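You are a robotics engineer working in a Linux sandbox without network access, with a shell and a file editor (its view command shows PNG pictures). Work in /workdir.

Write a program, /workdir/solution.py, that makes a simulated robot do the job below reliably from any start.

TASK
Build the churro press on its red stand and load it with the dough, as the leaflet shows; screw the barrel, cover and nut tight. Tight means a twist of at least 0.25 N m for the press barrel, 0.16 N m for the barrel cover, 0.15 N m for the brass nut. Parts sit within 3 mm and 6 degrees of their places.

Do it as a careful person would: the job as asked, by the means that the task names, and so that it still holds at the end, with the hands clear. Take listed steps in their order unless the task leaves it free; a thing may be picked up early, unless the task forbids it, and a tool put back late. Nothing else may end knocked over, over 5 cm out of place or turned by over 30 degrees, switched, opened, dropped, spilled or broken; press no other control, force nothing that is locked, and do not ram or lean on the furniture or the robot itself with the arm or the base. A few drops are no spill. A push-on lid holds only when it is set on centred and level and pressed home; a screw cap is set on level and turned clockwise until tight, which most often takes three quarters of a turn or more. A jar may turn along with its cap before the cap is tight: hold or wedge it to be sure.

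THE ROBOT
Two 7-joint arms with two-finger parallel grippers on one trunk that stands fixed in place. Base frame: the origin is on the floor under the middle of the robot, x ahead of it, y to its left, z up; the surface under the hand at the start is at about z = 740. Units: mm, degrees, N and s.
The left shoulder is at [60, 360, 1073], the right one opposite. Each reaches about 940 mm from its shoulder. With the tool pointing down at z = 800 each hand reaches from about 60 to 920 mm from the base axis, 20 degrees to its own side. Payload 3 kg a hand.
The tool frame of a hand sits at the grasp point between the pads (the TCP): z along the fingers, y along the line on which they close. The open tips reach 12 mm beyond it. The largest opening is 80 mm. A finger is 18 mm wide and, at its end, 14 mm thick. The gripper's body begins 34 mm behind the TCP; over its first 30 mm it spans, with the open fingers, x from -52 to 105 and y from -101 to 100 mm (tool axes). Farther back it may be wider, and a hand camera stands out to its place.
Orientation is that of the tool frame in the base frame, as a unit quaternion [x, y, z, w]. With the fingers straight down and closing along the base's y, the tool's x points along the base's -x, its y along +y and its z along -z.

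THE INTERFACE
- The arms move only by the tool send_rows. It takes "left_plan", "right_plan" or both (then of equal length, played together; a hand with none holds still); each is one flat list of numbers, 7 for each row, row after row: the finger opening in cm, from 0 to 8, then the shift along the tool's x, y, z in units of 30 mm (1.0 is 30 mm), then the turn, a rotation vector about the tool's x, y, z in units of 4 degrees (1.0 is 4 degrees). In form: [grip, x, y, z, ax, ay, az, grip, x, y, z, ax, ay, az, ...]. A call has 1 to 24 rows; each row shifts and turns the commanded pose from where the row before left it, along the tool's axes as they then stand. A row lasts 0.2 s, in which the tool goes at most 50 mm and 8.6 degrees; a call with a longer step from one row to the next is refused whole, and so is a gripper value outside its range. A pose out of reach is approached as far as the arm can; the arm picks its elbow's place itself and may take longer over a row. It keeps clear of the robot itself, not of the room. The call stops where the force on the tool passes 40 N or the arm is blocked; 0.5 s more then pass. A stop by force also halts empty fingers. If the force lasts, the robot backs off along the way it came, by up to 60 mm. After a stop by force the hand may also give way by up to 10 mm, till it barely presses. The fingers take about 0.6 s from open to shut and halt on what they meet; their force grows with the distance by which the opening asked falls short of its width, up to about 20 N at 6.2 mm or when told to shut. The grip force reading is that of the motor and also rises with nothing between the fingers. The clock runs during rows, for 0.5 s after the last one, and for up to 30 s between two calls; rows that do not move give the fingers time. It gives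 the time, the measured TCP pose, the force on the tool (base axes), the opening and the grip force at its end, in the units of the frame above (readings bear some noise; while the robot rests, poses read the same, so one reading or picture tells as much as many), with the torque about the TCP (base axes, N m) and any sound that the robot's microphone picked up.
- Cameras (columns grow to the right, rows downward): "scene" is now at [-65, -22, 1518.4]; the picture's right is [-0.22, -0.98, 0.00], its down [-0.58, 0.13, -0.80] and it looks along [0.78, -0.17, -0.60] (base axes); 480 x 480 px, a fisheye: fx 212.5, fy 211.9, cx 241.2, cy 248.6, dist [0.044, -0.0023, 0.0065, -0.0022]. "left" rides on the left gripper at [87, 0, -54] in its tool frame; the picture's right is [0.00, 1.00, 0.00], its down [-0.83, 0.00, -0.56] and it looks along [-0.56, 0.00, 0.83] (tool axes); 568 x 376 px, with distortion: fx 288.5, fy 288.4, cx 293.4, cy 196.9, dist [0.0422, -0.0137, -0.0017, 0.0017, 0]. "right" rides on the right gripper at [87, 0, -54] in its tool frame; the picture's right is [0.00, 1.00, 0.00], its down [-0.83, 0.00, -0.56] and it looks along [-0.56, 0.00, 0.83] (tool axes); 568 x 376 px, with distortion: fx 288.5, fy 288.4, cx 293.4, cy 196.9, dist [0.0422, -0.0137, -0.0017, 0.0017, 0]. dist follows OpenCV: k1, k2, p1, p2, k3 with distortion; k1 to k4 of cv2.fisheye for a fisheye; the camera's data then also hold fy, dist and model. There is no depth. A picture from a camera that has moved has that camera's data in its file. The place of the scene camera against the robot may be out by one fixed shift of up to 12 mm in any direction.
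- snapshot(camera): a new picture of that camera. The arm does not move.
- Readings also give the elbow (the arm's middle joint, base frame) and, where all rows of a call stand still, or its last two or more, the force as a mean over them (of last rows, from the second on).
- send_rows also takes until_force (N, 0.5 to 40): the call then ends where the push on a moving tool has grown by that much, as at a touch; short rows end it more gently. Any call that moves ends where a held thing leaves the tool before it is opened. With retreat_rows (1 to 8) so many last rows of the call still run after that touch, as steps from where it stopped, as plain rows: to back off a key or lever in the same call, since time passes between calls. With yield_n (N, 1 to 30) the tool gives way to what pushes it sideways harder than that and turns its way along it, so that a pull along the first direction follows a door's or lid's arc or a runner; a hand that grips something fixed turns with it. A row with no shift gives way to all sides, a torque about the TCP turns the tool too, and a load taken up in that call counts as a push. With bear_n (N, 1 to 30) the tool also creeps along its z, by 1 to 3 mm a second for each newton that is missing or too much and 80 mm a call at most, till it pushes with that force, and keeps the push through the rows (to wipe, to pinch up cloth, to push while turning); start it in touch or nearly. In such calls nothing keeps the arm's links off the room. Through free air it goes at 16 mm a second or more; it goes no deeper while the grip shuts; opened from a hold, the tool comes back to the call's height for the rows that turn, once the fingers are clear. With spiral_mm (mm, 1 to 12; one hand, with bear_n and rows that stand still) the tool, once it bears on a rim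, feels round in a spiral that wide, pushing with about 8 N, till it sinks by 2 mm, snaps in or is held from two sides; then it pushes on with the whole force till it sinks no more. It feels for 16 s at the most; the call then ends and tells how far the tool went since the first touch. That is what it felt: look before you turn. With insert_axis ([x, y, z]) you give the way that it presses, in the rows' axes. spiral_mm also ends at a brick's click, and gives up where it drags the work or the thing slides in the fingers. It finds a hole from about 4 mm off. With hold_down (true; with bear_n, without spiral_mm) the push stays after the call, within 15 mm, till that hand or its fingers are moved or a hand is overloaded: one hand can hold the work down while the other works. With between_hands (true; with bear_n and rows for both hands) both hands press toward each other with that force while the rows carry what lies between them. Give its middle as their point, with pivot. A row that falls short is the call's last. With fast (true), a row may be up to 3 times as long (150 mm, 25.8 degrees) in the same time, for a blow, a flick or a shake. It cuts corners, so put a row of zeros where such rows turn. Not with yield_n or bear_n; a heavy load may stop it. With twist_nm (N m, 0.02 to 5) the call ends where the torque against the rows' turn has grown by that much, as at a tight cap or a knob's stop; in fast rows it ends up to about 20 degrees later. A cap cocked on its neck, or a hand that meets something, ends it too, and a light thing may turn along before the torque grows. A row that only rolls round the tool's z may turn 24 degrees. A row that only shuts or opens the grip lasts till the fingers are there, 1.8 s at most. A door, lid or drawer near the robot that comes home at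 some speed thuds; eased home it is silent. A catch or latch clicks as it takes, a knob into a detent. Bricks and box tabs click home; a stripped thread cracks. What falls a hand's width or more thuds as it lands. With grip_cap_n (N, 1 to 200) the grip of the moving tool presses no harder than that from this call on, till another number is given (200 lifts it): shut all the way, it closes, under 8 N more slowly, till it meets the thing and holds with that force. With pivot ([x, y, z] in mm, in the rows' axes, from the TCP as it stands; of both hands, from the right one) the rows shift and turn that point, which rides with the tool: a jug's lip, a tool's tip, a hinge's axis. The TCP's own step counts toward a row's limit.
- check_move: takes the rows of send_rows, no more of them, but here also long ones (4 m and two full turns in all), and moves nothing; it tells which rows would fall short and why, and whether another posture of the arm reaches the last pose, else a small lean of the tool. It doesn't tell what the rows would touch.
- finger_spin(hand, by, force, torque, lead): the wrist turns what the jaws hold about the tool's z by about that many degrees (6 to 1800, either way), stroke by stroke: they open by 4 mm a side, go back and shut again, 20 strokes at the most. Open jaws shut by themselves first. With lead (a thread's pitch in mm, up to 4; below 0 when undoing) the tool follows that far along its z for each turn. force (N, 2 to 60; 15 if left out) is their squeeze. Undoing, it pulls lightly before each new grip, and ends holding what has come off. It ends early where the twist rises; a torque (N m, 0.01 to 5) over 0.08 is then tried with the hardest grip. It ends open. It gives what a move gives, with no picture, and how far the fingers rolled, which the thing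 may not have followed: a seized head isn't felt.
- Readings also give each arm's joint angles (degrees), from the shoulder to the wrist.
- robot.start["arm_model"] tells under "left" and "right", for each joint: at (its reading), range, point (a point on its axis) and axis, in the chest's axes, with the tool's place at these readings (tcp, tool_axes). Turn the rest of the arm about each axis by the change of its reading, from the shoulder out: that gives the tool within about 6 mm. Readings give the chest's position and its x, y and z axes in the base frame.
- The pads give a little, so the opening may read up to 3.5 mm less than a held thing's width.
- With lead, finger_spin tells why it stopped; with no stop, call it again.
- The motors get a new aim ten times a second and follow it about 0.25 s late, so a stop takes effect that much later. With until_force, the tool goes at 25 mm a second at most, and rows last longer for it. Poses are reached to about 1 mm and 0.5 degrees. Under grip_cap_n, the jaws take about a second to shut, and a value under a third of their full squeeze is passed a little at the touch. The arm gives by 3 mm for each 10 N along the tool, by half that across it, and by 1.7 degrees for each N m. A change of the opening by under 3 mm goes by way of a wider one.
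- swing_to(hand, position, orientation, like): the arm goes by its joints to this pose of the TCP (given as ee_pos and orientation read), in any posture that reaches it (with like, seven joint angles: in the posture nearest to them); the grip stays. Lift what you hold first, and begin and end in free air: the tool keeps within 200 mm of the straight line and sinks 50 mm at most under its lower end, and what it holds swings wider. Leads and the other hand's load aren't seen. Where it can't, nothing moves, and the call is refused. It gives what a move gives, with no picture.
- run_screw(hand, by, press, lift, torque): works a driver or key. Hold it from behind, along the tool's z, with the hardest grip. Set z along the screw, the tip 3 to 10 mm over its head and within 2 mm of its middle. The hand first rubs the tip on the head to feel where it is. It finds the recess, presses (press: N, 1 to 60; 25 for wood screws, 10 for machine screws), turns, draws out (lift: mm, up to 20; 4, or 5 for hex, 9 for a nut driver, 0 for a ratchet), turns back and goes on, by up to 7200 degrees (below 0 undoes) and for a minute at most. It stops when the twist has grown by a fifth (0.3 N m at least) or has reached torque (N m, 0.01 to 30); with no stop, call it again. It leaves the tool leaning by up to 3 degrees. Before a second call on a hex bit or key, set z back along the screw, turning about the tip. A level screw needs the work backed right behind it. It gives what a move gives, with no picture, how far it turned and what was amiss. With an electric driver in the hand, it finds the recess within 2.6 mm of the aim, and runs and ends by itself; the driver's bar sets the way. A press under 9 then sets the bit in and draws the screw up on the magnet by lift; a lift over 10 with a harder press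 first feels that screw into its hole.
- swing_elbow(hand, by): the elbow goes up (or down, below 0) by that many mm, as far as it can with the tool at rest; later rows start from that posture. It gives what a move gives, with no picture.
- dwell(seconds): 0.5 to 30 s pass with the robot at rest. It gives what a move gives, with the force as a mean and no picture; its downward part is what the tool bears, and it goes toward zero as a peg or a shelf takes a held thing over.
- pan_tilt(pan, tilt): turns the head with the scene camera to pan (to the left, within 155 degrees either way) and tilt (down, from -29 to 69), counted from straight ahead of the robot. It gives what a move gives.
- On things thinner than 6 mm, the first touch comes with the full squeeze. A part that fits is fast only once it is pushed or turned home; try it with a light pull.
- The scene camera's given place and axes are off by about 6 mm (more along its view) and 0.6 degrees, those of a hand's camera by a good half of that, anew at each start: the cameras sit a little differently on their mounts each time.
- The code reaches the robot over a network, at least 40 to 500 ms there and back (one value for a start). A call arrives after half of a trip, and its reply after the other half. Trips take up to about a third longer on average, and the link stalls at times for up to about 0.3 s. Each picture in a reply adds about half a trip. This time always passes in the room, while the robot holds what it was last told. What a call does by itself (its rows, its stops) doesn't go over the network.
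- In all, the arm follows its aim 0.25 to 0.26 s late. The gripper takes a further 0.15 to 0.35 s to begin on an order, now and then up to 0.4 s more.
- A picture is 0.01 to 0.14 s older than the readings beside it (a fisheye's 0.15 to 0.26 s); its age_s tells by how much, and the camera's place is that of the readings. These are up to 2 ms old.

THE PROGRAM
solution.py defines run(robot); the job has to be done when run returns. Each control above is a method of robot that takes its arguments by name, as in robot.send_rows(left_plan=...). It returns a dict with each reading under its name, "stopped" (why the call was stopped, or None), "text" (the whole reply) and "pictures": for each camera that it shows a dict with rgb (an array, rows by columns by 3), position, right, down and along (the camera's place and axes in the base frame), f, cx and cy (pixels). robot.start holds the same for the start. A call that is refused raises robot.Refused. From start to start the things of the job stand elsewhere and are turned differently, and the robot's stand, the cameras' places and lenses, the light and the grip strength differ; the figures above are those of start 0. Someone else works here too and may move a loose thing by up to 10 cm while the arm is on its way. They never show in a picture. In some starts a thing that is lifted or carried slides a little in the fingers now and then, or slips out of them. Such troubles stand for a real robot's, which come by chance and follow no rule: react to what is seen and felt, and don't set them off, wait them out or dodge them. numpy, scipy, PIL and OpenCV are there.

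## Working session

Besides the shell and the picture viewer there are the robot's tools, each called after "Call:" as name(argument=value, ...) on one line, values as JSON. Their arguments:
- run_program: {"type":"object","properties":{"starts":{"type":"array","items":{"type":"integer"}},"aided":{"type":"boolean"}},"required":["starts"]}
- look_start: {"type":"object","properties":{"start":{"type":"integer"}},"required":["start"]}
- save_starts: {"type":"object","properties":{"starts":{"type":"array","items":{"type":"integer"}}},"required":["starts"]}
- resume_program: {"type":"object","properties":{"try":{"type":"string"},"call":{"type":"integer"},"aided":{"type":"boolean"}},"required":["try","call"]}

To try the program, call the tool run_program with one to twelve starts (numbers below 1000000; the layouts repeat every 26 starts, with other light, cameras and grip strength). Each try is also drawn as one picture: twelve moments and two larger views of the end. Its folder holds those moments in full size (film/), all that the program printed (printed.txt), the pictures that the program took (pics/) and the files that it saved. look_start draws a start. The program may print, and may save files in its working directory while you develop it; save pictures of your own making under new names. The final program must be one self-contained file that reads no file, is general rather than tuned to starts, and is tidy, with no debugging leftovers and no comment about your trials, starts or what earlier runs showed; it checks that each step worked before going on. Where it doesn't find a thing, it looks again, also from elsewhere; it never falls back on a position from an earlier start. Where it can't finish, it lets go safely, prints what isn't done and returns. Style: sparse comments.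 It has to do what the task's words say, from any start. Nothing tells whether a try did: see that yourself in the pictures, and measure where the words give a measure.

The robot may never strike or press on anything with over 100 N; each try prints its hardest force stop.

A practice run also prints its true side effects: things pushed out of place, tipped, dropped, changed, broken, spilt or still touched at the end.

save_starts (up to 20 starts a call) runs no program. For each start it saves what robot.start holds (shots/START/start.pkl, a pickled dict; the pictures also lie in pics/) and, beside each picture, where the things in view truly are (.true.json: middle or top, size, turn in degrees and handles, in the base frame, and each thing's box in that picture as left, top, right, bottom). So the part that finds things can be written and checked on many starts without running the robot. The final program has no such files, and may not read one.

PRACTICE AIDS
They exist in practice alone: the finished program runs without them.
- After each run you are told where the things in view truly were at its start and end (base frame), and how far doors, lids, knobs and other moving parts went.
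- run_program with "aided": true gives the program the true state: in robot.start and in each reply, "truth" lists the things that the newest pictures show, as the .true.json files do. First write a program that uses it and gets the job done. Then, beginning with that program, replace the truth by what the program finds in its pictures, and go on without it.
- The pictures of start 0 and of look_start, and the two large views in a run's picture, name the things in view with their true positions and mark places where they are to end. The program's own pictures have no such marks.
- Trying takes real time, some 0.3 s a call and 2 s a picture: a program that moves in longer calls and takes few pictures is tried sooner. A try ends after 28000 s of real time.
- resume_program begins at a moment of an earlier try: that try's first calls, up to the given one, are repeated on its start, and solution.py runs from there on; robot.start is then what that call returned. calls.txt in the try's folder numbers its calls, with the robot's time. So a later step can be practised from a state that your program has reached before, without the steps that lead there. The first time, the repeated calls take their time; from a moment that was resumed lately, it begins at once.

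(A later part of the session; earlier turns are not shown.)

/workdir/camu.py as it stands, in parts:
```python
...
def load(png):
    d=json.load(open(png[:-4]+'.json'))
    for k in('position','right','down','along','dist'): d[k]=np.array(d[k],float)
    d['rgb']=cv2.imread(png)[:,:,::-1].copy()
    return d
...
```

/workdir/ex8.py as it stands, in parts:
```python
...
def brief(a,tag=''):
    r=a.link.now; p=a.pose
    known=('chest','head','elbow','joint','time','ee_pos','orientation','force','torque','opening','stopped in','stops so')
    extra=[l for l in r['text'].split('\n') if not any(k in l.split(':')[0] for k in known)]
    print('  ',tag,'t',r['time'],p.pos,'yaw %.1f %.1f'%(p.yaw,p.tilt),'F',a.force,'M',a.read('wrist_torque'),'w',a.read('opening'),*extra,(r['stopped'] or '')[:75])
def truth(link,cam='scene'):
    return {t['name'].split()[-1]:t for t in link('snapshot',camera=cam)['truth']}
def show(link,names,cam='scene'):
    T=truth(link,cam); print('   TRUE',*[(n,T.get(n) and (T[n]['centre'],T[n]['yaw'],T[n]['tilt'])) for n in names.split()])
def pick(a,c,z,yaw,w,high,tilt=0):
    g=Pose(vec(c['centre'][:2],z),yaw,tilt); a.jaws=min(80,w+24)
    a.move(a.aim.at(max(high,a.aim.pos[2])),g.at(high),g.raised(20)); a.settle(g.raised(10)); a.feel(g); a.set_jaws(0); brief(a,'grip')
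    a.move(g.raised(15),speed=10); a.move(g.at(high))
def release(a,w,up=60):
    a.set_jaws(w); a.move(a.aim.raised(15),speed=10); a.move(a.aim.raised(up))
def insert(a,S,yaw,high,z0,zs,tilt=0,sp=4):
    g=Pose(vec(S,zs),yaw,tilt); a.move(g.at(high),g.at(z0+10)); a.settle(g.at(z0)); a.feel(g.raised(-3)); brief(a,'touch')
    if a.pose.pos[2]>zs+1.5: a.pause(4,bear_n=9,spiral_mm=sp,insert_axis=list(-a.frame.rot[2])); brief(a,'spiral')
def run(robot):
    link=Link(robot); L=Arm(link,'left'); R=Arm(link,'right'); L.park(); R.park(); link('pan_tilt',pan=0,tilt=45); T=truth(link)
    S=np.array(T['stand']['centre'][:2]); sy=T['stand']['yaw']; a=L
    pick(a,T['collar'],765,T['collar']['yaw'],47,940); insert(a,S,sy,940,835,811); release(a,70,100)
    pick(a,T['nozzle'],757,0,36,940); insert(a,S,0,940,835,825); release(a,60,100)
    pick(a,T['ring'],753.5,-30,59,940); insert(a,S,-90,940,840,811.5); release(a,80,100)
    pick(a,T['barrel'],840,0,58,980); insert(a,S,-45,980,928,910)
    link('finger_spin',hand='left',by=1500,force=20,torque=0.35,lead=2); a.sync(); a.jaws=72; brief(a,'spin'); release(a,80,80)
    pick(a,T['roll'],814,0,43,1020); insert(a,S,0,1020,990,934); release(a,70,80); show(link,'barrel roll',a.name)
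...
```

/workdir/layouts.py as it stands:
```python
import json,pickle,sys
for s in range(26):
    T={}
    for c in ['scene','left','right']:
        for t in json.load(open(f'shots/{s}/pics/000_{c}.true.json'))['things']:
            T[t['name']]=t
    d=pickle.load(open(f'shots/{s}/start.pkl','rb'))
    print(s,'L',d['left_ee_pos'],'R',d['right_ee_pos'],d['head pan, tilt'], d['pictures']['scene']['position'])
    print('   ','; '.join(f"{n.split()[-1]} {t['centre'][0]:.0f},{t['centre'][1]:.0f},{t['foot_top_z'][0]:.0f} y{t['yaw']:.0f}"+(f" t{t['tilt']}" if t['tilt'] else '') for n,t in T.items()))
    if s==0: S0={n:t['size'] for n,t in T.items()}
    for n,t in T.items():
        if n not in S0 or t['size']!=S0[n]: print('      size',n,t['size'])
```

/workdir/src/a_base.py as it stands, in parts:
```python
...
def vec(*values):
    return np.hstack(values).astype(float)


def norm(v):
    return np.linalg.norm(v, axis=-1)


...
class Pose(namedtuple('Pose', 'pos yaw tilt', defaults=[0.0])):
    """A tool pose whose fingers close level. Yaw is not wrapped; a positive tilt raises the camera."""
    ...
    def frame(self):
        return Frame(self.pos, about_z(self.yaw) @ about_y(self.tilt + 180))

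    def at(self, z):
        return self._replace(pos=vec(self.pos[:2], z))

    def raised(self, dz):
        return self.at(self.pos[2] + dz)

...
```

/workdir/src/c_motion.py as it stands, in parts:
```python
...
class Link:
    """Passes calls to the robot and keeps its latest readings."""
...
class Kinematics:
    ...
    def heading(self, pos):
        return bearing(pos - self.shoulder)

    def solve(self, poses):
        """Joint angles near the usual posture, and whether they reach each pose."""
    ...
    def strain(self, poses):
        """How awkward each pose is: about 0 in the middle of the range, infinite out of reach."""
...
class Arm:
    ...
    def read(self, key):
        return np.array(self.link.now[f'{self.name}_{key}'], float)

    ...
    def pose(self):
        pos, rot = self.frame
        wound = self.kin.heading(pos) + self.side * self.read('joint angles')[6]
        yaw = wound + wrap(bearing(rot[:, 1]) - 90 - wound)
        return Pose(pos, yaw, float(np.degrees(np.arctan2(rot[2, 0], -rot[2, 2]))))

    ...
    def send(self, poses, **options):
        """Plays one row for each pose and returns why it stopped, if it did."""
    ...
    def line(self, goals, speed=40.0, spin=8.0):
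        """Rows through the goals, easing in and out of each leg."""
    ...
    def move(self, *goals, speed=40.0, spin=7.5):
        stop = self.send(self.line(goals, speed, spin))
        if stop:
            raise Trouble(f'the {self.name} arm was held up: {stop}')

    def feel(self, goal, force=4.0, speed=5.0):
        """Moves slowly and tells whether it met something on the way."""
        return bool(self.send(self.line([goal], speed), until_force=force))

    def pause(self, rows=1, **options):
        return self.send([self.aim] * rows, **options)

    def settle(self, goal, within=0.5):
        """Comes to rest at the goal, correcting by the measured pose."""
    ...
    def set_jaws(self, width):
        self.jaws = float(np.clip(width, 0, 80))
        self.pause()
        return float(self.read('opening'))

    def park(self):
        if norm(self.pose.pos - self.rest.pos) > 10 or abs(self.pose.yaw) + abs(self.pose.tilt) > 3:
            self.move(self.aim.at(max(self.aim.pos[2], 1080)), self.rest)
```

View /workdir/start0/pics/000_scene.png

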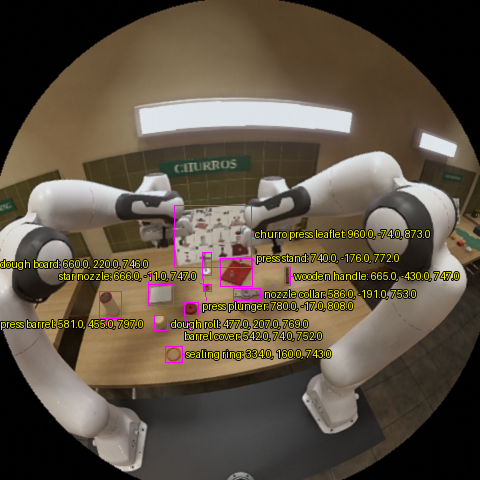

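```bash
cd /workdir && cat runs/014_start24/printed.txt | cut -c1-260 | head -40; cat runs/014_start24/calls.txt | cut -c1-150 | sed -n 40,75p; python3 layouts.py | cut -c1-260
```

```text
   grip t 16.8 [604.6 268.1 764.8] yaw 66.1 -0.5 F [ 0.24  0.14 -0.06] M [0.01 0.05 0.01] w 47.5 
   touch t 30.7 [557.9 -16.5 810.7] yaw -85.9 -0.0 F [ 1.4 -3.4 -2.9] M [-0.06  0.   -0.06] w 47.5 stopped in row 7 (left hand): the force on the tool changed by as much as w
   grip t 49.5 [509.5 144.1 757. ] yaw -0.2 -0.0 F [-0.06  0.16  0.05] M [-0.01  0.02 -0.01] w 35.1 
   touch t 63.9 [557.6 -15.9 827.2] yaw 0.2 -0.0 F [0.1 0.6 0.8] M [0.02 0.   0.  ] w 35.1 stopped in row 4 (left hand): the force on the tool changed by as much as w
   spiral t 71.1 [559.1 -15.7 824.4] yaw -0.1 0.3 F [-0.9   1.03  6.98] M [ 0.   -0.02  0.01] w 35.1 the left tool went since the first touch: [-0.5, -0.3, -2.6] stopped in row 4 (left hand): the force on the tool passed its limit at 40 
   grip t 84.9 [428.8 322.7 753.3] yaw -30.0 0.1 F [-0.16 -0.13 -0.11] M [-0.06  0.01 -0.02] w 58.3 
   touch t 99.1 [557.5 -15.6 822. ] yaw -90.2 0.2 F [-0.3 -0.5 -1. ] M [-0.03  0.02  0.  ] w 58.3 stopped in row 6 (left hand): the force on the tool changed by as much as w
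   spiral t 106.4 [556.1 -16.  810.3] yaw -89.8 0.2 F [-0.31  0.19  6.8 ] M [-0.03 -0.05 -0.02] w 58.3 the left tool went since the first touch: [-1.6, -0.6, 0.1] stopped in row 4 (left hand): it sank and bears again, or is held from two 
   grip t 123.9 [694.3 472.5 840.5] yaw -0.2 -0.1 F [-0.04  0.33 -0.04] M [ 0.02 -0.01 -0.01] w 58.9 
   touch t 139.9 [558.  -16.6 910.8] yaw -44.9 -0.1 F [ 0.7  0.3 -2.6] M [-0.06  0.   -0.01] w 56.7 stopped in row 6 (left hand): the force on the tool changed by as much as w
   spin t 162.5 [558.5 -16.3 909.7] yaw -75.0 0.4 F [ 1.4  1.6 -0.3] M [ 0.07 -0.11 -0.02] w 80.0 stopped: the force on the tool changed by as much as was asked; the commanded pose is now the measured one fingers rolled: 210.0 strokes: 2 the force on the tool 
   grip t 177.3 [772.2 268.2 813.2] yaw -0.1 -0.1 F [-0.02 -0.03 -0.04] M [ 0.02 -0.02  0.02] w 41.7 
   touch t 188.7 [558.6 -15.2 931.3] yaw 0.0 -0.2 F [-0.8  0.2 -1.2] M [ 0.   -0.02 -0.01] w 41.7 
   TRUE ('barrel', ([620.0, -27.0, 784.0], 91.0, 91)) ('roll', ([656.0, 686.0, 762.0], -91.0, 90))
   grip t 212.5 [685.1  40.8 855.1] yaw 58.2 0.3 F [ 0.21 -0.13 -0.24] M [-0.03 -0.01  0.02] w 9.2 
   touch t 224.9 [557.6 -15.5 992.9] yaw 4.1 0.2 F [-0.5  0.2 -1.2] M [0.02 0.01 0.  ] w 9.2 
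   TRUE ('barrel', ([620.0, -27.0, 784.0], 91.0, 91)) ('roll', ([644.0, 1159.0, 22.0], -88.0, 90)) ('plunger', ([651.0, 205.0, 754.0], 109.0, 100))
   grip t 248.2 [775.  -21.8 765.2] yaw 190.2 44.8 F [ 0.5  0.5 -0.4] M [ 0.    0.04 -0.01] w 59.5 
[  26.3   34.6   -3.9   94.   -45.3   10.7 -124.3] (array([[  42.65,   35.88,  -21.38,   97.5 ,  -16.57,    5.69, -144.2 ]]), array([ True]))
   down t 261.6 [ 557.7  -16.7 1011.1] yaw 214.6 44.9 F [ 0.5 -0.1 -1.1] M [0.01 0.   0.01] w 59.5 
   down t 263.6 [557.8 -16.7 981.5] yaw 214.6 44.9 F [ 0.8 -0.3 -0.6] M [0.02 0.03 0.  ] w 59.5 
   down t 265.6 [557.8 -17.2 951.8] yaw 214.6 44.9 F [ 0.1 -0.5 -1.4] M [-0.03 -0.01  0.  ] w 59.5 
   down t 267.5 [558.5 -16.  927. ] yaw 214.6 44.9 F [ 0.   0.9 -2. ] M [ 0.01 -0.03 -0.02] w 59.5 
   TRUE ('barrel', ([620.0, -27.0, 784.0], 91.0, 91)) ('roll', ([644.0, 1159.0, 22.0], -88.0, 90)) ('plunger', ([651.0, 205.0, 754.0], 109.0, 100)) ('cover', ([558.0, -16.0, 914.0], -8.0, 0))
   stroke t 272.4 [558.3 -15.9 898.5] yaw 104.5 45.2 F [ 0.2  0.2 -0.7] M [-0.02  0.    0.02] w 59.5 
[102.4  83.  -81.3  95.1  37.8  79.  -87.6] (array([[ 47.84,  35.96,  -2.65,  95.05, -36.81,  78.73, -41.91]]), array([ True]))
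   TRUE ('barrel', ([620.0, -27.0, 784.0], 91.0, 91)) ('plunger', ([651.0, 205.0, 754.0], 109.0, 100)) ('cover', ([841.0, 43.0, 770.0], 178.0, 90))
   stroke t 284.1 [558.4 -16.9 899. ] yaw 104.5 45.0 F [ 0.2 -0.1 -0.9] M [-0.01 -0.05 -0.02] w 0.2 
   stroke t 295.7 [558.2 -16.8 901. ] yaw 105.0 45.4 F [0.1 0.8 1.4] M [0.03 0.03 0.  ] w 0.0 
   stroke t 303.9 [558.9 -15.9 901.3] yaw 206.6 44.7 F [-0.7  1.8  0.5] M [-0.06  0.01 -0.09] w 0.2 stopped in row 3 (right hand): the torque grew by the amount asked; the com
   tweak t 305.1 [559.9 -16.5 902.1] yaw 206.1 44.8 F [ 0.11  0.11 -0.11] M [ 0.   -0.01 -0.02] w 0.2 
   tweak t 306.4 [559.8 -16.4 902. ] yaw 205.5 44.7 F [ 0.12 -0.3   0.01] M [ 0.01 -0.02  0.01] w 0.2 
   tweak t 307.6 [559.8 -16.4 902. ] yaw 205.0 44.8 F [ 0.13 -0.26  0.01] M [0.   0.01 0.  ] w 0.2 
   tweak t 308.8 [559.9 -16.6 902. ] yaw 204.5 44.8 F [-0.21 -0.03 -0.08] M [-0.01 -0.01 -0.03] w 0.2 
   tweak t 310.0 [560.1 -17.  901.6] yaw 204.1 44.9 F [0.14 0.17 0.25] M [0.02 0.01 0.01] w 0.2 
   tweak t 311.3 [560.1 -16.9 901.7] yaw 203.6 44.8 F [ 0.49 -0.01 -0.21] M [-0.01 -0.03  0.03] w 0.2 
   tweak t 312.5 [560.1 -16.9 901.7] yaw 203.1 44.9 F [-0.21 -0.03 -0.02] M [-0.02 -0.02  0.  ] w 0.2 
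   tweak t 313.7 [560.  -16.7 901.6] yaw 202.6 44.8 F [ 0.31 -0.37 -0.19] M [ 0.01 -0.04  0.01] w 0.2 
   TRUE ('stand', ([558.0, -16.0, 772.0], -86.0, 0)) ('barrel', ([620.0, -27.0, 784.0], 91.0, 91)) ('plunger', ([651.0, 205.0, 754.0], 109.0, 100)) ('cover', ([841.0, 43.0, 770.0], 178.0, 90))
   grip t 339.2 [ 670.7 -302.2  754.4] yaw -58.1 -0.2 F [-0.19 -0.09  0.12] M [-0.02  0.02  0.02] w 23.6 
40 58.3 s send_rows
41 59.1 s send_rows
42 60.0 s send_rows
43 60.8 s send_rows
44 61.6 s send_rows
45 62.5 s send_rows
46 63.9 s send_rows
47 71.1 s send_rows
48 72.3 s send_rows
49 73.3 s send_rows
50 74.8 s send_rows
51 79.4 s send_rows
52 80.2 s send_rows
53 81.0 s send_rows
54 81.9 s send_rows
55 83.2 s send_rows
56 84.9 s send_rows
57 85.9 s send_rows
58 87.7 s send_rows
59 91.3 s send_rows
60 92.2 s send_rows
61 93.0 s send_rows
62 93.8 s send_rows
63 94.7 s send_rows
64 95.5 s send_rows
65 96.3 s send_rows
66 97.2 s send_rows
67 99.1 s send_rows
68 106.4 s send_rows
69 107.7 s send_rows
70 108.8 s send_rows
71 110.2 s send_rows
72 114.8 s send_rows
73 115.8 s send_rows
74 116.6 s send_rows
75 117.5 s send_rows
0 L [645.0, 112.3, 1047.2] R [553.9, -258.6, 1027.7] [-12.5, 36.8] [ -65.   -22.  1518.4]
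    stand 740,-176,740 y143; collar 586,-191,740 y84; nozzle 666,-11,740 y-59; ring 334,160,740 y57; roll 477,207,740 y79; plunger 780,-17,740 y139; handle 665,-430,740 y-21; barrel 581,455,740 y-177; cover 542,74,740 y-20; nut 498,-150,740 y-156; board 660,22
1 L [612.7, 289.8, 1006.2] R [579.6, -300.0, 1034.1] [-13.6, 33.8] [ -63.4  -24.4 1523.8]
    stand 695,-27,740 y174; collar 492,180,740 y-107; nozzle 552,52,740 y-163; ring 580,375,740 y47; roll 692,319,752 y40; plunger 730,-382,740 y-10; handle 721,-134,740 y176; barrel 654,121,740 y-72; cover 567,-224,740 y127; board 709,288,740 y-97
2 L [637.7, 18.6, 981.6] R [518.9, -460.0, 984.8] [-1.3, 34.8] [ -61.2   -2.3 1522. ]
    stand 487,-185,740 y78; collar 664,4,740 y7; nozzle 547,36,740 y123; ring 568,174,740 y164; roll 540,-44,740 y31; plunger 800,9,740 y107; handle 632,-288,740 y141; barrel 748,-189,740 y154; cover 688,-511,740 y-67; nut 511,-312,740 y46; board 710,170,740 y
3 L [654.7, 226.5, 1075.1] R [481.5, -212.9, 1088.1] [-3.6, 50.9] [ -76.7   -5.5 1495. ]
    stand 532,-123,740 y-94; collar 562,78,740 y177; nozzle 619,313,740 y-3; ring 428,65,740 y-172; roll 611,384,740 y29; plunger 734,-74,740 y-135; handle 449,-364,740 y31; barrel 767,50,740 y-8; cover 733,-385,740 y155; nut 657,-284,740 y-7; board 710,220,74
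4 L [602.9, 171.9, 1087.5] R [495.1, -283.7, 1071.1] [1.3, 52.3] [ -78.3    1.9 1493. ]
    stand 676,-67,740 y-91; collar 796,100,740 y17; nozzle 784,-39,740 y-64; ring 602,199,740 y-19; roll 626,244,740 y-46; plunger 540,-139,740 y124; handle 756,-248,740 y-113; barrel 533,-45,740 y138; cover 543,63,740 y157; nut 490,-338,740 y-48; board 710,22
5 L [623.4, 287.7, 1034.4] R [649.6, -180.7, 1077.5] [11.6, 52.2] [ -79.9   17.3 1493.1]
    stand 752,11,740 y-114; collar 563,102,740 y-50; nozzle 405,120,740 y24; ring 678,478,740 y143; roll 478,444,740 y53; plunger 771,-138,740 y116; handle 714,-285,740 y-59; barrel 546,293,740 y64; cover 512,-142,740 y33; nut 656,-380,740 y11; board 660,320,7
6 L [565.3, 340.8, 1014.0] R [560.2, -220.4, 987.9] [-13.6, 37.9] [ -66.4  -23.6 1516.4]
    stand 759,73,740 y177; collar 476,244,740 y24; nozzle 481,11,740 y-157; ring 472,382,740 y54; roll 603,441,740 y65; plunger 765,-62,740 y69; handle 580,-239,740 y-166; barrel 825,376,740 y169; cover 564,0,740 y-114; nut 711,-289,740 y42; board 710,320,740 
7 L [481.8, 192.0, 1047.0] R [548.0, -230.6, 1075.6] [4.5, 51.0] [ -77.     6.9 1494.8]
    stand 588,21,740 y53; collar 768,2,740 y-112; nozzle 757,320,740 y170; ring 437,198,740 y-9; roll 513,276,740 y-71; plunger 768,-204,740 y179; handle 474,-385,740 y126; barrel 537,369,740 y-77; cover 596,-309,740 y-109; nut 563,-193,740 y41; board 710,220,
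8 L [594.3, 342.2, 982.6] R [594.4, -224.8, 1084.4] [-13.3, 27.9] [ -59.8  -24.6 1534.6]
    stand 722,1,740 y55; collar 580,239,740 y-88; nozzle 670,161,740 y86; ring 483,427,740 y26; roll 601,361,740 y-107; plunger 869,-191,740 y12; handle 574,-286,740 y-87; barrel 499,-6,740 y-118; cover 481,133,740 y42; nut 694,-185,740 y83; board 710,320,740 
9 L [496.6, 199.6, 1031.8] R [506.1, -173.3, 1064.9] [6.2, 50.9] [ -77.1    9.4 1495. ]
    stand 526,-90,740 y-135; collar 558,194,740 y80; nozzle 792,69,740 y40; ring 633,411,740 y2; roll 554,367,740 y153; plunger 713,4,740 y149; handle 709,-322,740 y-84; barrel 697,176,740 y146; cover 546,68,740 y-161; nut 764,-279,740 y-35; board 760,320,740 
10 L [553.7, 230.5, 1021.0] R [623.9, -263.4, 1071.5] [6.4, 43.4] [ -69.    10.7 1507. ]
    stand 746,-28,740 y38; collar 555,168,740 y-90; nozzle 478,80,740 y52; ring 664,389,740 y3; roll 473,253,740 y-94; plunger 489,-76,740 y69; handle 611,-343,740 y-77; barrel 646,130,740 y100; cover 598,44,740 y92; nut 704,-171,740 y102; board 660,270,740 y-
11 L [541.3, 145.5, 998.4] R [567.3, -268.5, 1088.8] [8.2, 49.2] [ -75.5   12.6 1497.6]
    stand 764,-207,740 y146; collar 559,376,740 y-159; nozzle 724,-5,740 y-120; ring 393,156,740 y112; roll 819,372,736 y0 t90; plunger 609,-208,740 y-13; handle 476,-364,740 y-173; barrel 521,103,740 y-100; cover 627,-34,740 y48; nut 580,-501,740 y-4; board 7
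12 L [437.5, 294.5, 1046.6] R [522.5, -184.2, 995.2] [0.1, 49.1] [-7.4400e+01  1.0000e-01  1.4979e+03]
    stand 610,23,740 y-92; collar 711,193,740 y-6; nozzle 478,116,740 y-120; ring 496,358,740 y83; roll 886,346,736 y-68 t90; plunger 604,-129,740 y-56; handle 809,-174,740 y-59; barrel 617,319,740 y-161; cover 783,99,740 y-152; nut 793,-49,740 y-176
13 L [535.6, 188.6, 1059.5] R [497.9, -248.1, 1084.6] [-9.8, 40.7] [ -67.3  -16.7 1511.6]
    stand 697,44,740 y0; collar 550,-152,740 y158; nozzle 719,328,740 y-108; ring 524,326,740 y100; roll 566,249,740 y-164; plunger 702,-455,740 y-45; handle 602,-318,740 y-162; barrel 483,128,740 y-126; cover 423,-237,740 y-12; nut 406,-425,740 y148; board 66
14 L [601.7, 250.4, 981.3] R [525.3, -210.1, 1040.4] [-0.4, 55.6] [-8.2500e+01 -6.0000e-01  1.4881e+03]
    stand 620,20,740 y-90; collar 544,229,740 y-93; nozzle 764,372,740 y91; ring 363,115,740 y-48; roll 497,46,740 y77; plunger 671,-127,740 y138; handle 449,-142,740 y136; barrel 746,-8,740 y-96; cover 625,-354,740 y61; nut 643,-202,740 y-23; board 660,320,74
15 L [417.0, 320.3, 1025.9] R [558.3, -116.0, 1008.0] [3.9, 53.2] [ -79.6    5.8 1491.5]
    stand 586,-36,740 y-148; collar 481,145,740 y6; nozzle 506,404,740 y64; ring 666,477,740 y-83; roll 707,484,738 y-168 t15; plunger 767,-94,740 y175; handle 601,-254,740 y-72; barrel 738,241,740 y168; cover 662,110,740 y82; nut 701,-255,740 y37; board 710,3
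16 L [529.6, 215.2, 1019.1] R [501.8, -154.5, 982.5] [5.0, 52.0] [ -78.2    7.4 1493.4]
    stand 586,45,740 y-96; collar 406,27,740 y69; nozzle 482,447,740 y21; ring 528,246,740 y-47; roll 704,166,731 y-169 t90; plunger 470,-342,740 y-94; handle 582,-327,740 y-86; barrel 742,-19,740 y136; cover 596,-168,740 y-29; nut 498,-179,740 y47; board 662,
17 L [551.1, 145.3, 1052.8] R [468.0, -282.7, 1001.4] [5.1, 52.4] [ -78.7    7.7 1492.8]
    stand 725,-130,740 y169; collar 461,4,740 y145; nozzle 585,-143,740 y159; ring 564,367,740 y-137; roll 752,158,740 y83; plunger 578,-19,740 y43; handle 660,-311,740 y-84; barrel 698,48,740 y60; cover 483,-186,740 y-44; nut 598,-274,740 y-37; board 660,170,
18 L [657.5, 233.1, 1079.8] R [510.2, -157.2, 1010.0] [30.1, 43.9] [ -81.8   47.6 1506.1]
    stand 453,-3,740 y107; collar 439,185,740 y116; nozzle 756,109,740 y122; roll 650,251,731 y-120 t90; plunger 639,18,740 y51; handle 434,-248,740 y-174; barrel 408,312,740 y-91; cover 638,-89,740 y35; nut 454,-150,740 y26; board 569,344,740 y-120; leaflet 9
19 L [432.0, 306.5, 1044.5] R [499.3, -139.4, 1060.4] [-12.8, 51.5] [ -79.4  -19.3 1494.2]
    stand 487,126,740 y-166; collar 687,6,740 y134; nozzle 645,242,740 y19; ring 588,321,740 y-73; roll 764,261,740 y-40; plunger 722,141,740 y-158; handle 740,-235,740 y-69; barrel 803,54,740 y-81; cover 560,-58,740 y-125; nut 510,-282,740 y37; board 710,370,
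20 L [523.7, 226.9, 1083.6] R [507.1, -218.0, 1032.7] [-1.2, 39.8] [ -65.1   -2.  1513.1]
    stand 547,-41,740 y-141; collar 619,237,740 y-93; nozzle 754,-17,740 y-83; ring 477,417,740 y40; roll 765,348,752 y-29; plunger 723,-95,740 y1; handle 834,-52,740 y-92; barrel 720,144,740 y-16; cover 648,-253,740 y147; nut 503,-284,740 y52; board 775,306,7
21 L [410.6, 317.3, 1015.3] R [665.7, -145.2, 1027.1] [1.7, 54.7] [ -81.3    2.4 1489.4]
    stand 719,33,740 y84; collar 556,141,740 y-135; nozzle 516,310,740 y-32; ring 512,510,740 y7; roll 614,477,740 y-60; plunger 476,-357,740 y105; handle 712,-150,740 y-68; barrel 679,171,740 y-165; cover 403,37,740 y11; nut 513,-18,740 y-86; board 660,370,74
      size cinnamon sugar jar [90.0, 90.0, 130.0]
22 L [640.0, 130.5, 996.4] R [471.6, -265.3, 1070.7] [-13.9, 45.1] [ -72.9  -22.5 1504.3]
    stand 485,-114,740 y-85; collar 505,93,740 y-85; nozzle 444,295,740 y-38; ring 633,365,740 y51; roll 756,172,731 y-61 t90; plunger 706,-21,740 y-146; handle 581,-379,740 y-106; barrel 446,210,740 y-82; cover 604,-218,740 y75; nut 670,-111,740 y39; board 65
23 L [548.0, 407.4, 1075.4] R [686.0, -138.1, 1078.0] [1.8, 39.7] [ -65.1    3.1 1513.4]
    stand 744,149,740 y-5; collar 517,23,740 y51; nozzle 412,227,740 y1; ring 750,444,740 y120; roll 591,419,740 y179; plunger 427,-124,740 y-174; handle 767,-152,740 y-116; barrel 510,215,740 y-69; cover 645,-201,740 y105; nut 609,-325,740 y148; board 660,320
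24 L [541.4, 257.1, 1030.3] R [651.9, -210.9, 1037.1] [1.8, 38.1] [ -63.7    3.1 1516.1]
    stand 558,-16,740 y-86; collar 604,267,740 y66; nozzle 510,144,740 y56; ring 428,322,740 y64; roll 772,268,752 y-139; plunger 685,41,740 y148; handle 671,-302,740 y122; barrel 695,473,740 y-167; cover 775,-22,740 y-33; nut 764,-419,740 y-78; board 765,313,
25 L [624.7, 203.9, 999.1] R [605.6, -304.1, 1040.3] [-1.3, 55.2] [ -82.    -1.9 1488.7]
    stand 661,-92,740 y-91; collar 452,204,740 y-18; nozzle 573,83,740 y-95; ring 514,-61,740 y163; roll 715,230,740 y27; plunger 452,-367,740 y97; handle 512,-152,740 y23; barrel 673,-240,740 y-139; cover 558,-268,740 y7; nut 596,-632,740 y58; board 710,120,7
```

```bash
cd /workdir && python3 - <<'E'
s=open('ex8.py').read()
head=s[:s.index('def run(robot)')]
open('exlib.py','w').write(head)
E
cat > ex9.py <<'E'
def run(robot):
    link=Link(robot); L=Arm(link,'left'); R=Arm(link,'right'); L.park(); R.park(); link('pan_tilt',pan=0,tilt=45); T=truth(link)
    S=np.array(T['stand']['centre'][:2]); sy=T['stand']['yaw']; a=L
    pick(a,T['collar'],765,T['collar']['yaw'],47,940); insert(a,S,sy,940,835,811); release(a,70,100)
    pick(a,T['nozzle'],757,0,36,940); insert(a,S,0,940,835,825); release(a,60,100)
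    pick(a,T['ring'],753.5,-30,59,940); insert(a,S,-90,940,840,811.5); release(a,80,100); show(link,'stand collar nozzle ring',a.name)
    pick(a,T['barrel'],830,0,58,980); show(link,'barrel',a.name); print(a.pose)
    az=a.kin.heading(vec(S,0)); y0=az+95; y1=az-185
    g=Pose(vec(S,900),y0); a.move(g.at(980),g.at(930)); a.settle(g.at(915)); show(link,'barrel',a.name); print(a.pose)
    a.feel(g.at(896)); brief(a,'touch'); a.pause(3,bear_n=6); brief(a,'bear'); show(link,'barrel collar',a.name)
    for k in range(6):
        p=a.pose; rows=[Pose(vec(S,p.pos[2]),y) for y in np.linspace(y0,y1,15)[1:]]
        a.move(Pose(vec(S,p.pos[2]),y0))
        stop=a.send(rows,twist_nm=0.3,bear_n=5); brief(a,'stroke')
        if stop: break
        z=a.pose.pos[2]; a.set_jaws(76); a.move(a.aim._replace(yaw=y0)); show(link,'barrel collar',a.name); a.set_jaws(0); brief(a,'regrip')
    a.pause(3); brief(a,'held')
    for i in range(8):
        if abs(a.read('wrist_torque')[2])>0.36: break
        a.send([a.aim._replace(yaw=a.aim.yaw-0.5)]*3); brief(a,'tweak')
    release(a,80,80); show(link,'stand collar barrel',a.name)
    pick(a,T['roll'],800+12,0,43,1020); insert(a,S,0,1020,990,934); release(a,70,80); show(link,'barrel roll',a.name)
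    a.park(); a=R
    pick(a,T['plunger'],856,T['plunger']['yaw']-90,10,1060); insert(a,S,sy+90,1060,1042,996); release(a,50,80); show(link,'barrel roll plunger',a.name)
    a.move(Pose(vec(600,-300,1080),100)); truth(link)
E
cat src/a_base.py src/c_motion.py exlib.py ex9.py > solution.py
```

```text
(no output)
```

Call:
run_program(starts=[24], aided=true)

```text
start 24: the program ran to its end; ended at 271 s after 180 calls; force stops 0; side effects: none; picture: runs/015_start24/film.png
truly, at the start (base frame, mm): press stand middle [558.0, -16.0, 772.0], turned -86.0 degrees; nozzle collar middle [604.0, 267.0, 753.0], turned 66.0 degrees; star nozzle middle [510.0, 144.0, 747.0], turned 56.0 degrees; sealing ring middle [428.0, 322.0, 743.0], turned 64.0 degrees; dough roll middle [772.0, 268.0, 781.0], turned -139.0 degrees; press plunger middle [685.0, 41.0, 808.0], turned 148.0 degrees; wooden handle middle [671.0, -302.0, 747.0], turned 122.0 degrees; press barrel middle [695.0, 473.0, 797.0], turned -167.0 degrees; barrel cover middle [775.0, -22.0, 752.0], turned -33.0 degrees; brass nut middle [764.0, -419.0, 750.0], turned -78.0 degrees; dough board middle [765.0, 313.0, 746.0], turned -88.0 degrees; churro press leaflet middle [957.0, -11.0, 873.0], turned -93.0 degrees
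truly, at the end (base frame, mm): press stand middle [558.0, -16.0, 772.0], turned -86.0 degrees; nozzle collar middle [558.0, -16.0, 799.0], turned -85.0 degrees; sealing ring middle [558.0, -16.0, 801.0], turned 5.0 degrees; dough roll middle [558.0, -14.0, 851.0], turned -141.0 degrees; press plunger middle [558.0, -17.0, 948.0], turned 95.0 degrees; wooden handle middle [671.0, -302.0, 747.0], turned 122.0 degrees; press barrel middle [558.0, -16.0, 861.0], turned -119.0 degrees; barrel cover middle [775.0, -22.0, 752.0], turned -33.0 degrees; brass nut middle [764.0, -419.0, 750.0], turned -78.0 degrees
 -15.6, 914.8]), yaw=np.float64(58.15367839378008), tilt=-0.10014581024502373)
   touch t 130.6 [557.8 -15.2 901.1] yaw 57.6 -0.1 F [ 0.2 -1.7 -2.8] M [ 0.   -0.01 -0.03] w 57.2 stopped in row 5 (left hand): the force on the tool changed by as much as w
   bear t 131.8 [557.7 -16.  900.8] yaw 57.6 -0.4 F [-0.92 -1.36  4.33] M [0.25 0.12 0.02] w 57.2 
   TRUE ('barrel', ([558.0, -15.0, 867.0], -109.0, 0)) ('collar', ([558.0, -15.0, 799.0], -86.0, 0))
   stroke t 136.9 [557.7 -15.9 899.2] yaw -222.3 0.4 F [ 0.8 -3.5  1.2] M [-0.06 -0.04  0.02] w 57.0 
   TRUE ('barrel', ([558.0, -15.0, 865.0], -29.0, 0)) ('collar', ([558.0, -15.0, 799.0], -86.0, 0))
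   regrip t 149.6 [558.3 -14.8 897.6] yaw 58.6 0.9 F [ 0.   -0.12 -0.14] M [-0.01 -0.03  0.01] w 57.8 
   stroke t 154.6 [558.9 -14.8 895.9] yaw -221.4 -0.1 F [-0.4  1.   4.6] M [ 0.03  0.03 -0.02] w 57.8 
   TRUE ('barrel', ([558.0, -15.0, 864.0], 51.0, 0)) ('collar', ([558.0, -15.0, 799.0], -87.0, 0))
   regrip t 167.4 [558.8 -15.  893.7] yaw 57.7 0.0 F [-0.12  0.02  0.26] M [-0.01  0.02  0.02] w 57.8 
   stroke t 172.2 [558.6 -15.4 892.2] yaw -221.9 -0.2 F [0.6 2.5 2.7] M [ 0.02 -0.12  0.03] w 57.8 
   TRUE ('barrel', ([558.0, -15.0, 862.0], 131.0, 0)) ('collar', ([558.0, -15.0, 799.0], -86.0, 0))
   regrip t 184.6 [557.4 -16.4 890.7] yaw 58.0 -0.1 F [ 0.03 -0.33 -0.03] M [0.02 0.01 0.01] w 57.7 
   stroke t 189.4 [557.4 -16.3 889.2] yaw -197.1 -0.1 F [0.6 0.9 0.6] M [ 0.16  0.   -0.4 ] w 56.9 stopped in row 14 (left hand): the torque grew by the amount asked; the com
   held t 190.6 [557.4 -16.3 889.2] yaw -197.0 -0.1 F [0.6  1.78 0.58] M [ 0.14  0.02 -0.42] w 56.9 
   TRUE ('stand', ([558.0, -16.0, 772.0], -86.0, 0)) ('collar', ([558.0, -16.0, 799.0], -85.0, 0)) ('barrel', ([558.0, -16.0, 861.0], -119.0, 0))
   grip t 213.0 [771.4 268.1 812.7] yaw -0.1 -0.0 F [-0.32  0.12  0.12] M [ 0.01  0.   -0.01] w 42.1 
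   touch t 229.3 [558.6 -15.9 931.4] yaw -0.2 0.0 F [ 0.5  0.3 -0.8] M [-0.03  0.    0.03] w 42.1 
   TRUE ('barrel', ([558.0, -16.0, 861.0], -119.0, 0)) ('roll', ([558.0, -14.0, 851.0], -141.0, 0))
   grip t 247.6 [685.2  40.7 855.8] yaw 58.0 0.0 F [0.21 0.13 0.25] M [0.05 0.04 0.02] w 8.7 
   touch t 263.4 [557.6 -16.2 996.1] yaw 4.2 0.1 F [-0.7 -0.4  1.2] M [-0.02  0.01  0.  ] w 8.6 stopped in row 11 (right hand): the force on the tool changed by as much as
   TRUE ('barrel', ([558.0, -16.0, 861.0], -119.0, 0)) ('roll', ([558.0, -14.0, 851.0], -141.0, 0)) ('plunger', ([558.0, -17.0, 948.0], 95.0, 0))
```

```bash
cd /workdir && tail -3 runs/015_start24/calls.txt; cat > ex10.py <<'E'
def run(robot):
    link=Link(robot)
    print(robot.start.keys())
    R=a=Arm(link,'right'); T=truth(link); show(link,'stand collar barrel plunger cover')
    S=np.array(T['stand']['centre'][:2]); sy=T['stand']['yaw']
    a.move(Pose(vec(700,-250,1000),190,45))
    g=Pose(vec(T['cover']['centre'][:2],757),190,45); a.jaws=80
    a.move(g.at(1000),g.raised(25)); a.settle(g.raised(12)); link('snapshot',camera='right'); a.feel(g,force=6); brief(a,'down'); a.set_jaws(0); brief(a,'grip')
    a.move(g.raised(15),speed=10); a.move(g.at(1070)); show(link,'cover',a.name); print(a.pose)
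    az=a.kin.heading(vec(S,0)); y0=az+190; y1=az+75
    g=Pose(vec(S,1042),y0,45); a.move(g.at(1070)); a.settle(g); show(link,'cover plunger',a.name); print(a.read('joint angles'))
    for z in (1010,980,950,925):
        t=a.feel(g.at(z),force=5); brief(a,'down')
        if t: break
    show(link,'barrel roll plunger cover',a.name); dn=list(-g.frame.rot[2])
    if a.pose.pos[2]>937: a.pause(4,bear_n=6,spiral_mm=2,insert_axis=dn); brief(a,'spiral'); show(link,'barrel roll plunger cover',a.name)
    for k in range(14):
        z=a.pose.pos[2]; e=Pose(vec(S,z),y1,45)
        stop=a.send(a.line([e],spin=7.5),twist_nm=0.25,bear_n=4,insert_axis=dn); brief(a,'stroke')
        if k==0: print(a.read('joint angles'),a.kin.solve([a.aim]))
        if stop: break
        z=a.pose.pos[2]; a.set_jaws(76); a.move(g.at(z+0.5)); show(link,'barrel plunger cover',a.name); a.set_jaws(0)
    a.pause(3); brief(a,'held')
    for i in range(8):
        if abs(a.read('wrist_torque')[2])>0.24: break
        a.send([a.aim._replace(yaw=a.aim.yaw-0.5)]*3); brief(a,'tweak')
    show(link,'stand barrel plunger cover',a.name)
    a.set_jaws(80); a.move(a.aim._replace(pos=a.aim.pos-a.frame.rot[:,2]*100),speed=25); a.move(Pose(vec(560,-330,1080),90)); show(link,'stand barrel plunger cover')
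E
cat src/a_base.py src/c_motion.py exlib.py ex10.py > solution.py
```

```text
178 267.6 s snapshot
179 271.1 s send_rows
180 271.2 s snapshot
```

Call:
resume_program(try="015_start24", call=179, aided=true)

```text
start 24: the program ran to its end; ended at 333 s after 50 calls; force stops 1, the hardest at 45 N; side effects: none; picture: runs/016_start24/film.png
truly, at the start (base frame, mm): press stand middle [558.0, -16.0, 772.0], turned -86.0 degrees; nozzle collar middle [604.0, 267.0, 753.0], turned 66.0 degrees; star nozzle middle [510.0, 144.0, 747.0], turned 56.0 degrees; sealing ring middle [428.0, 322.0, 743.0], turned 64.0 degrees; dough roll middle [772.0, 268.0, 781.0], turned -139.0 degrees; press plunger middle [685.0, 41.0, 808.0], turned 148.0 degrees; wooden handle middle [671.0, -302.0, 747.0], turned 122.0 degrees; press barrel middle [695.0, 473.0, 797.0], turned -167.0 degrees; barrel cover middle [775.0, -22.0, 752.0], turned -33.0 degrees; brass nut middle [764.0, -419.0, 750.0], turned -78.0 degrees; dough board middle [765.0, 313.0, 746.0], turned -88.0 degrees; churro press leaflet middle [957.0, -11.0, 873.0], turned -93.0 degrees
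truly, at the end (base frame, mm): press stand middle [558.0, -16.0, 772.0], turned -86.0 degrees; nozzle collar middle [558.0, -16.0, 799.0], turned -86.0 degrees; star nozzle middle [558.0, -17.0, 815.0], turned 58.0 degrees; sealing ring middle [558.0, -16.0, 801.0], turned 4.0 degrees; dough roll middle [791.0, 280.0, 781.0], turned -110.0 degrees; press plunger middle [557.0, -17.0, 890.0], turned 98.0 degrees; wooden handle middle [671.0, -302.0, 747.0], turned 122.0 degrees; press barrel middle [558.0, -16.0, 861.0], turned -115.0 degrees; barrel cover middle [558.0, -16.0, 927.0], turned -28.0 degrees; brass nut middle [764.0, -419.0, 750.0], turned -78.0 degrees
, 1068.7]), yaw=np.float64(189.91354981296138), tilt=44.75805003197854)
   TRUE ('cover', ([558.0, -16.0, 1039.0], 2.0, 0)) ('plunger', ([558.0, -14.0, 890.0], 94.0, 0))
[ -39.    11.1   72.5  139.3   -5.2   -6.3 -190.5]
   down t 303.7 [ 558.1  -15.3 1010.3] yaw 224.7 44.9 F [ 0.  -0.2 -1.6] M [ 0.   -0.04 -0.01] w 59.8 
   down t 305.8 [557.8 -15.9 980.6] yaw 224.7 44.9 F [ 0.3 -1.  -1.2] M [ 0.   -0.04  0.02] w 59.8 
   down t 307.8 [557.2 -16.2 951.6] yaw 224.7 44.9 F [-0.1 -0.1 -0.8] M [ 0.04 -0.01  0.  ] w 59.8 
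   down t 309.6 [557.6 -16.  932.8] yaw 224.8 44.8 F [ 0.9  0.  -0.1] M [-0.02 -0.03 -0.01] w 59.8 stopped in row 6 (right hand): the force on the tool changed by as much as 
   TRUE ('barrel', ([559.0, -15.0, 861.0], -115.0, 0)) ('roll', ([791.0, 280.0, 781.0], -110.0, 0)) ('plunger', ([558.0, -15.0, 890.0], 94.0, 1)) ('cover', ([557.0, -16.0, 930.0], 2.0, 0))
   stroke t 312.1 [559.1 -16.6 936.3] yaw 190.8 44.5 F [ 2.3 -2.1  1.9] M [0.18 0.26 0.15] w 58.8 stopped in row 7 (right hand): the force on the tool passed its limit at 45
[  69.3   24.6  -20.8  128.8   67.1  -19.9 -208.8] (array([[  42.03,   15.31,  -11.1 ,  125.31, -101.48,   12.31,  -61.3 ]]), array([ True]))
   held t 314.2 [558.5 -16.9 933.4] yaw 191.0 44.5 F [-0.6   0.54  0.56] M [ 0.21  0.04 -0.02] w 58.8 
   tweak t 315.4 [558.7 -16.9 933.3] yaw 191.0 44.5 F [-0.93  1.45  6.16] M [0.28 0.08 0.03] w 58.8 
   tweak t 316.6 [558.8 -17.1 933.3] yaw 190.2 44.1 F [-0.61  1.5   6.16] M [0.24 0.05 0.03] w 58.8 
   tweak t 317.9 [558.8 -17.2 933.4] yaw 189.6 44.2 F [-0.71  1.22  5.62] M [0.24 0.05 0.05] w 58.8 
   tweak t 319.1 [558.5 -17.3 933.4] yaw 189.2 44.2 F [-0.62  1.73  6.18] M [0.26 0.04 0.01] w 58.8 
   tweak t 320.3 [558.2 -17.4 933.3] yaw 188.6 44.4 F [-0.98  1.32  7.87] M [0.3  0.01 0.03] w 58.8 
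   tweak t 321.7 [558.9 -17.4 933.4] yaw 188.2 44.5 F [-0.71  1.12  8.2 ] M [ 0.27  0.01 -0.02] w 58.8 
   tweak t 323.0 [558.6 -17.9 933.2] yaw 187.7 44.2 F [-0.82  1.32  8.3 ] M [0.36 0.05 0.04] w 58.8 
   tweak t 324.2 [558.2 -18.  933.2] yaw 187.1 44.4 F [-0.98  1.26  8.32] M [0.27 0.03 0.04] w 58.8 
   TRUE ('stand', ([558.0, -16.0, 772.0], -86.0, 0)) ('barrel', ([560.0, -16.0, 861.0], -115.0, 2)) ('plunger', ([561.0, -17.0, 890.0], 98.0, 2)) ('cover', ([562.0, -17.0, 929.0], -29.0, 1))
   TRUE ('stand', ([558.0, -16.0, 772.0], -86.0, 0)) ('barrel', ([558.0, -16.0, 861.0], -115.0, 0)) ('plunger', ([557.0, -17.0, 890.0], 98.0, 0)) ('cover', ([558.0, -16.0, 927.0], -28.0, 0))
```

```bash
cd /workdir && cat > t_ik2.py <<'E'
import pickle,sys
exec(open('src/a_base.py').read()+open('src/c_motion.py').read())
np.set_printoptions(precision=0, suppress=True, linewidth=200)
st=pickle.load(open('shots/24/start.pkl','rb'))
k=Kinematics(st,'right'); print(k.limits.T); print(k.points, k.axes.round(2)*100, k.zero, k.tool.pos)
for S in [(558,-16),(764,-207),(487,-185),(752,11)]:
  for tilt in (45,):
    p=vec(S,930); az=k.heading(p); print(S,tilt,'az',az,'dist',norm((p-k.shoulder)[:2]))
    ys=np.arange(-120,241,20); P=[Pose(p,az+y,tilt) for y in ys]
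    j,ok=k.solve(P); s=k.strain(P)
    for y,a,b,c in zip(ys,j,ok,s):
        if b: print('   ',y,a,round(c,2))
E
python3 t_ik2.py
```

```text
[[-164.  -99. -164.    6. -164.  -33. -209.]
 [ 164.   99.  164.  174.  164.  179.  119.]]
[[  60. -360. 1073.]
 [  60. -360. 1073.]
 [ 127. -348. 1382.]
 [ 205. -328. 1364.]
 [ 567. -234. 1244.]
 [ 567. -234. 1244.]
 [ 652. -211. 1137.]] [[   0.    0.  100.]
 [ -17.   99.    0.]
 [  21.    4.   98.]
 [ -25.   97.    2.]
 [  84.   22.  -50.]
 [ -26.   97.    0.]
 [  -0.    0. -100.]] [ 10.  12.   5. 108.  -1.  60.  15.] [ 652. -211. 1037.]
(558, -16) 45 az 34.643071371304465 dist 605.3171152379552
    -120 [  6.  19.  23. 122.  63.  39.  62.] 0.17
    -100 [  4.  24.  22. 114.  47.  54.  58.] 0.1
    -80 [  6.  31.  21. 102.  34.  70.  52.] 0.05
    -60 [10. 38. 19. 89. 23. 85. 44.] 0.02
    -40 [16. 45. 16. 75. 14. 99. 34.] 0.01
    -20 [ 23.  51.  12.  63.   5. 109.  19.] 0.0
    0 [ 31.  53.   7.  58.  -4. 114.   2.] 0.01
    20 [ 37.  50.   3.  63. -13. 110. -14.] 0.01
    40 [ 43.  44.  -0.  75. -22. 101. -28.] 0.02
    60 [ 46.  37.  -1.  88. -32.  88. -39.] 0.05
    80 [ 47.  29.  -1. 101. -43.  74. -47.] 0.08
    100 [ 45.  23.   0. 113. -55.  60. -54.] 0.13
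    120 [ 41.  18.   1. 122. -69.  45. -59.] 0.21
    140 [ 36.  15.   0. 126. -87.  28. -61.] 0.33
    160 [  77.   25.  -32.  135.   41.  -19. -186.] 0.68
    180 [  31.   19.    5.  140.    4.  -24. -184.] 0.76
    200 [ -15.   27.   43.  138.  -23.  -18. -192.] 0.74
(764, -207) 45 az 12.269166150904114 dist 720.455140865828
    -120 [-17.  37.  27.  98.  44.  38.  78.] 0.09
    -100 [-14.  43.  22.  86.  36.  59.  70.] 0.06
    -80 [-10.  52.  19.  66.  27.  80.  63.] 0.03
    80 [ 31.  52. -14.  66. -31.  81. -61.] 0.04
    100 [ 33.  42. -16.  85. -41.  61. -68.] 0.07
    120 [ 34.  36. -19.  98. -50.  41. -75.] 0.11
    140 [ 43.  35. -33. 106. -51.  17. -86.] 0.12
    160 [  49.   39.  -38.  115.    2.   -7. -149.] 0.12
    180 [  12.   32.    0.  116.    0.  -13. -180.] 0.33
    200 [ -25.   39.   37.  114.  -11.   -7. -203.] 0.84
(487, -185) 45 az 22.297075239080677 dist 461.5073238855479
    -120 [ 12.  -1.   1. 148.  74.  43.  49.] 0.25
    -100 [  6.   3.   3. 141.  58.  57.  45.] 0.15
    -80 [  3.   9.   5. 132.  43.  68.  39.] 0.08
    -60 [  3.  15.   7. 123.  31.  78.  32.] 0.04
    -40 [  5.  20.   8. 115.  19.  86.  23.] 0.02
    -20 [ 11.  23.   8. 110.   9.  92.  13.] 0.0
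    0 [ 17.  24.   6. 108.  -2.  94.   2.] 0.0
    20 [ 23.  23.   5. 109. -12.  92. -10.] 0.01
    40 [ 27.  19.   5. 115. -22.  87. -21.] 0.02
    60 [ 29.  15.   6. 123. -33.  79. -30.] 0.05
    80 [ 28.   9.   8. 132. -45.  69. -38.] 0.09
    100 [ 25.   4.  11. 141. -58.  57. -44.] 0.15
    120 [ 19.  -2.  12. 148. -74.  43. -49.] 0.25
    140 [ 14.  -4.  11. 151. -96.  28. -50.] 0.44
(752, 11) 45 az 28.203398945483663 dist 785.2255790535609
    -120 [-0. 50. 31. 81. 29. 41. 89.] 0.1
    -100 [ 4. 58. 26. 61. 26. 65. 79.] 0.03
    100 [ 46.  56. -15.  61. -36.  68. -76.] 0.06
    120 [ 47.  47. -18.  80. -42.  45. -83.] 0.08
    140 [ 52.  44. -27.  91. -40.  21. -97.] 0.07
    160 [  54.   45.  -31.   98.  -10.    1. -140.] 0.03
    180 [  28.   41.   -0.  100.   -1.   -6. -179.] 0.16
    200 [  -2.   47.   34.   98.  -12.    1. -203.] 0.75
```

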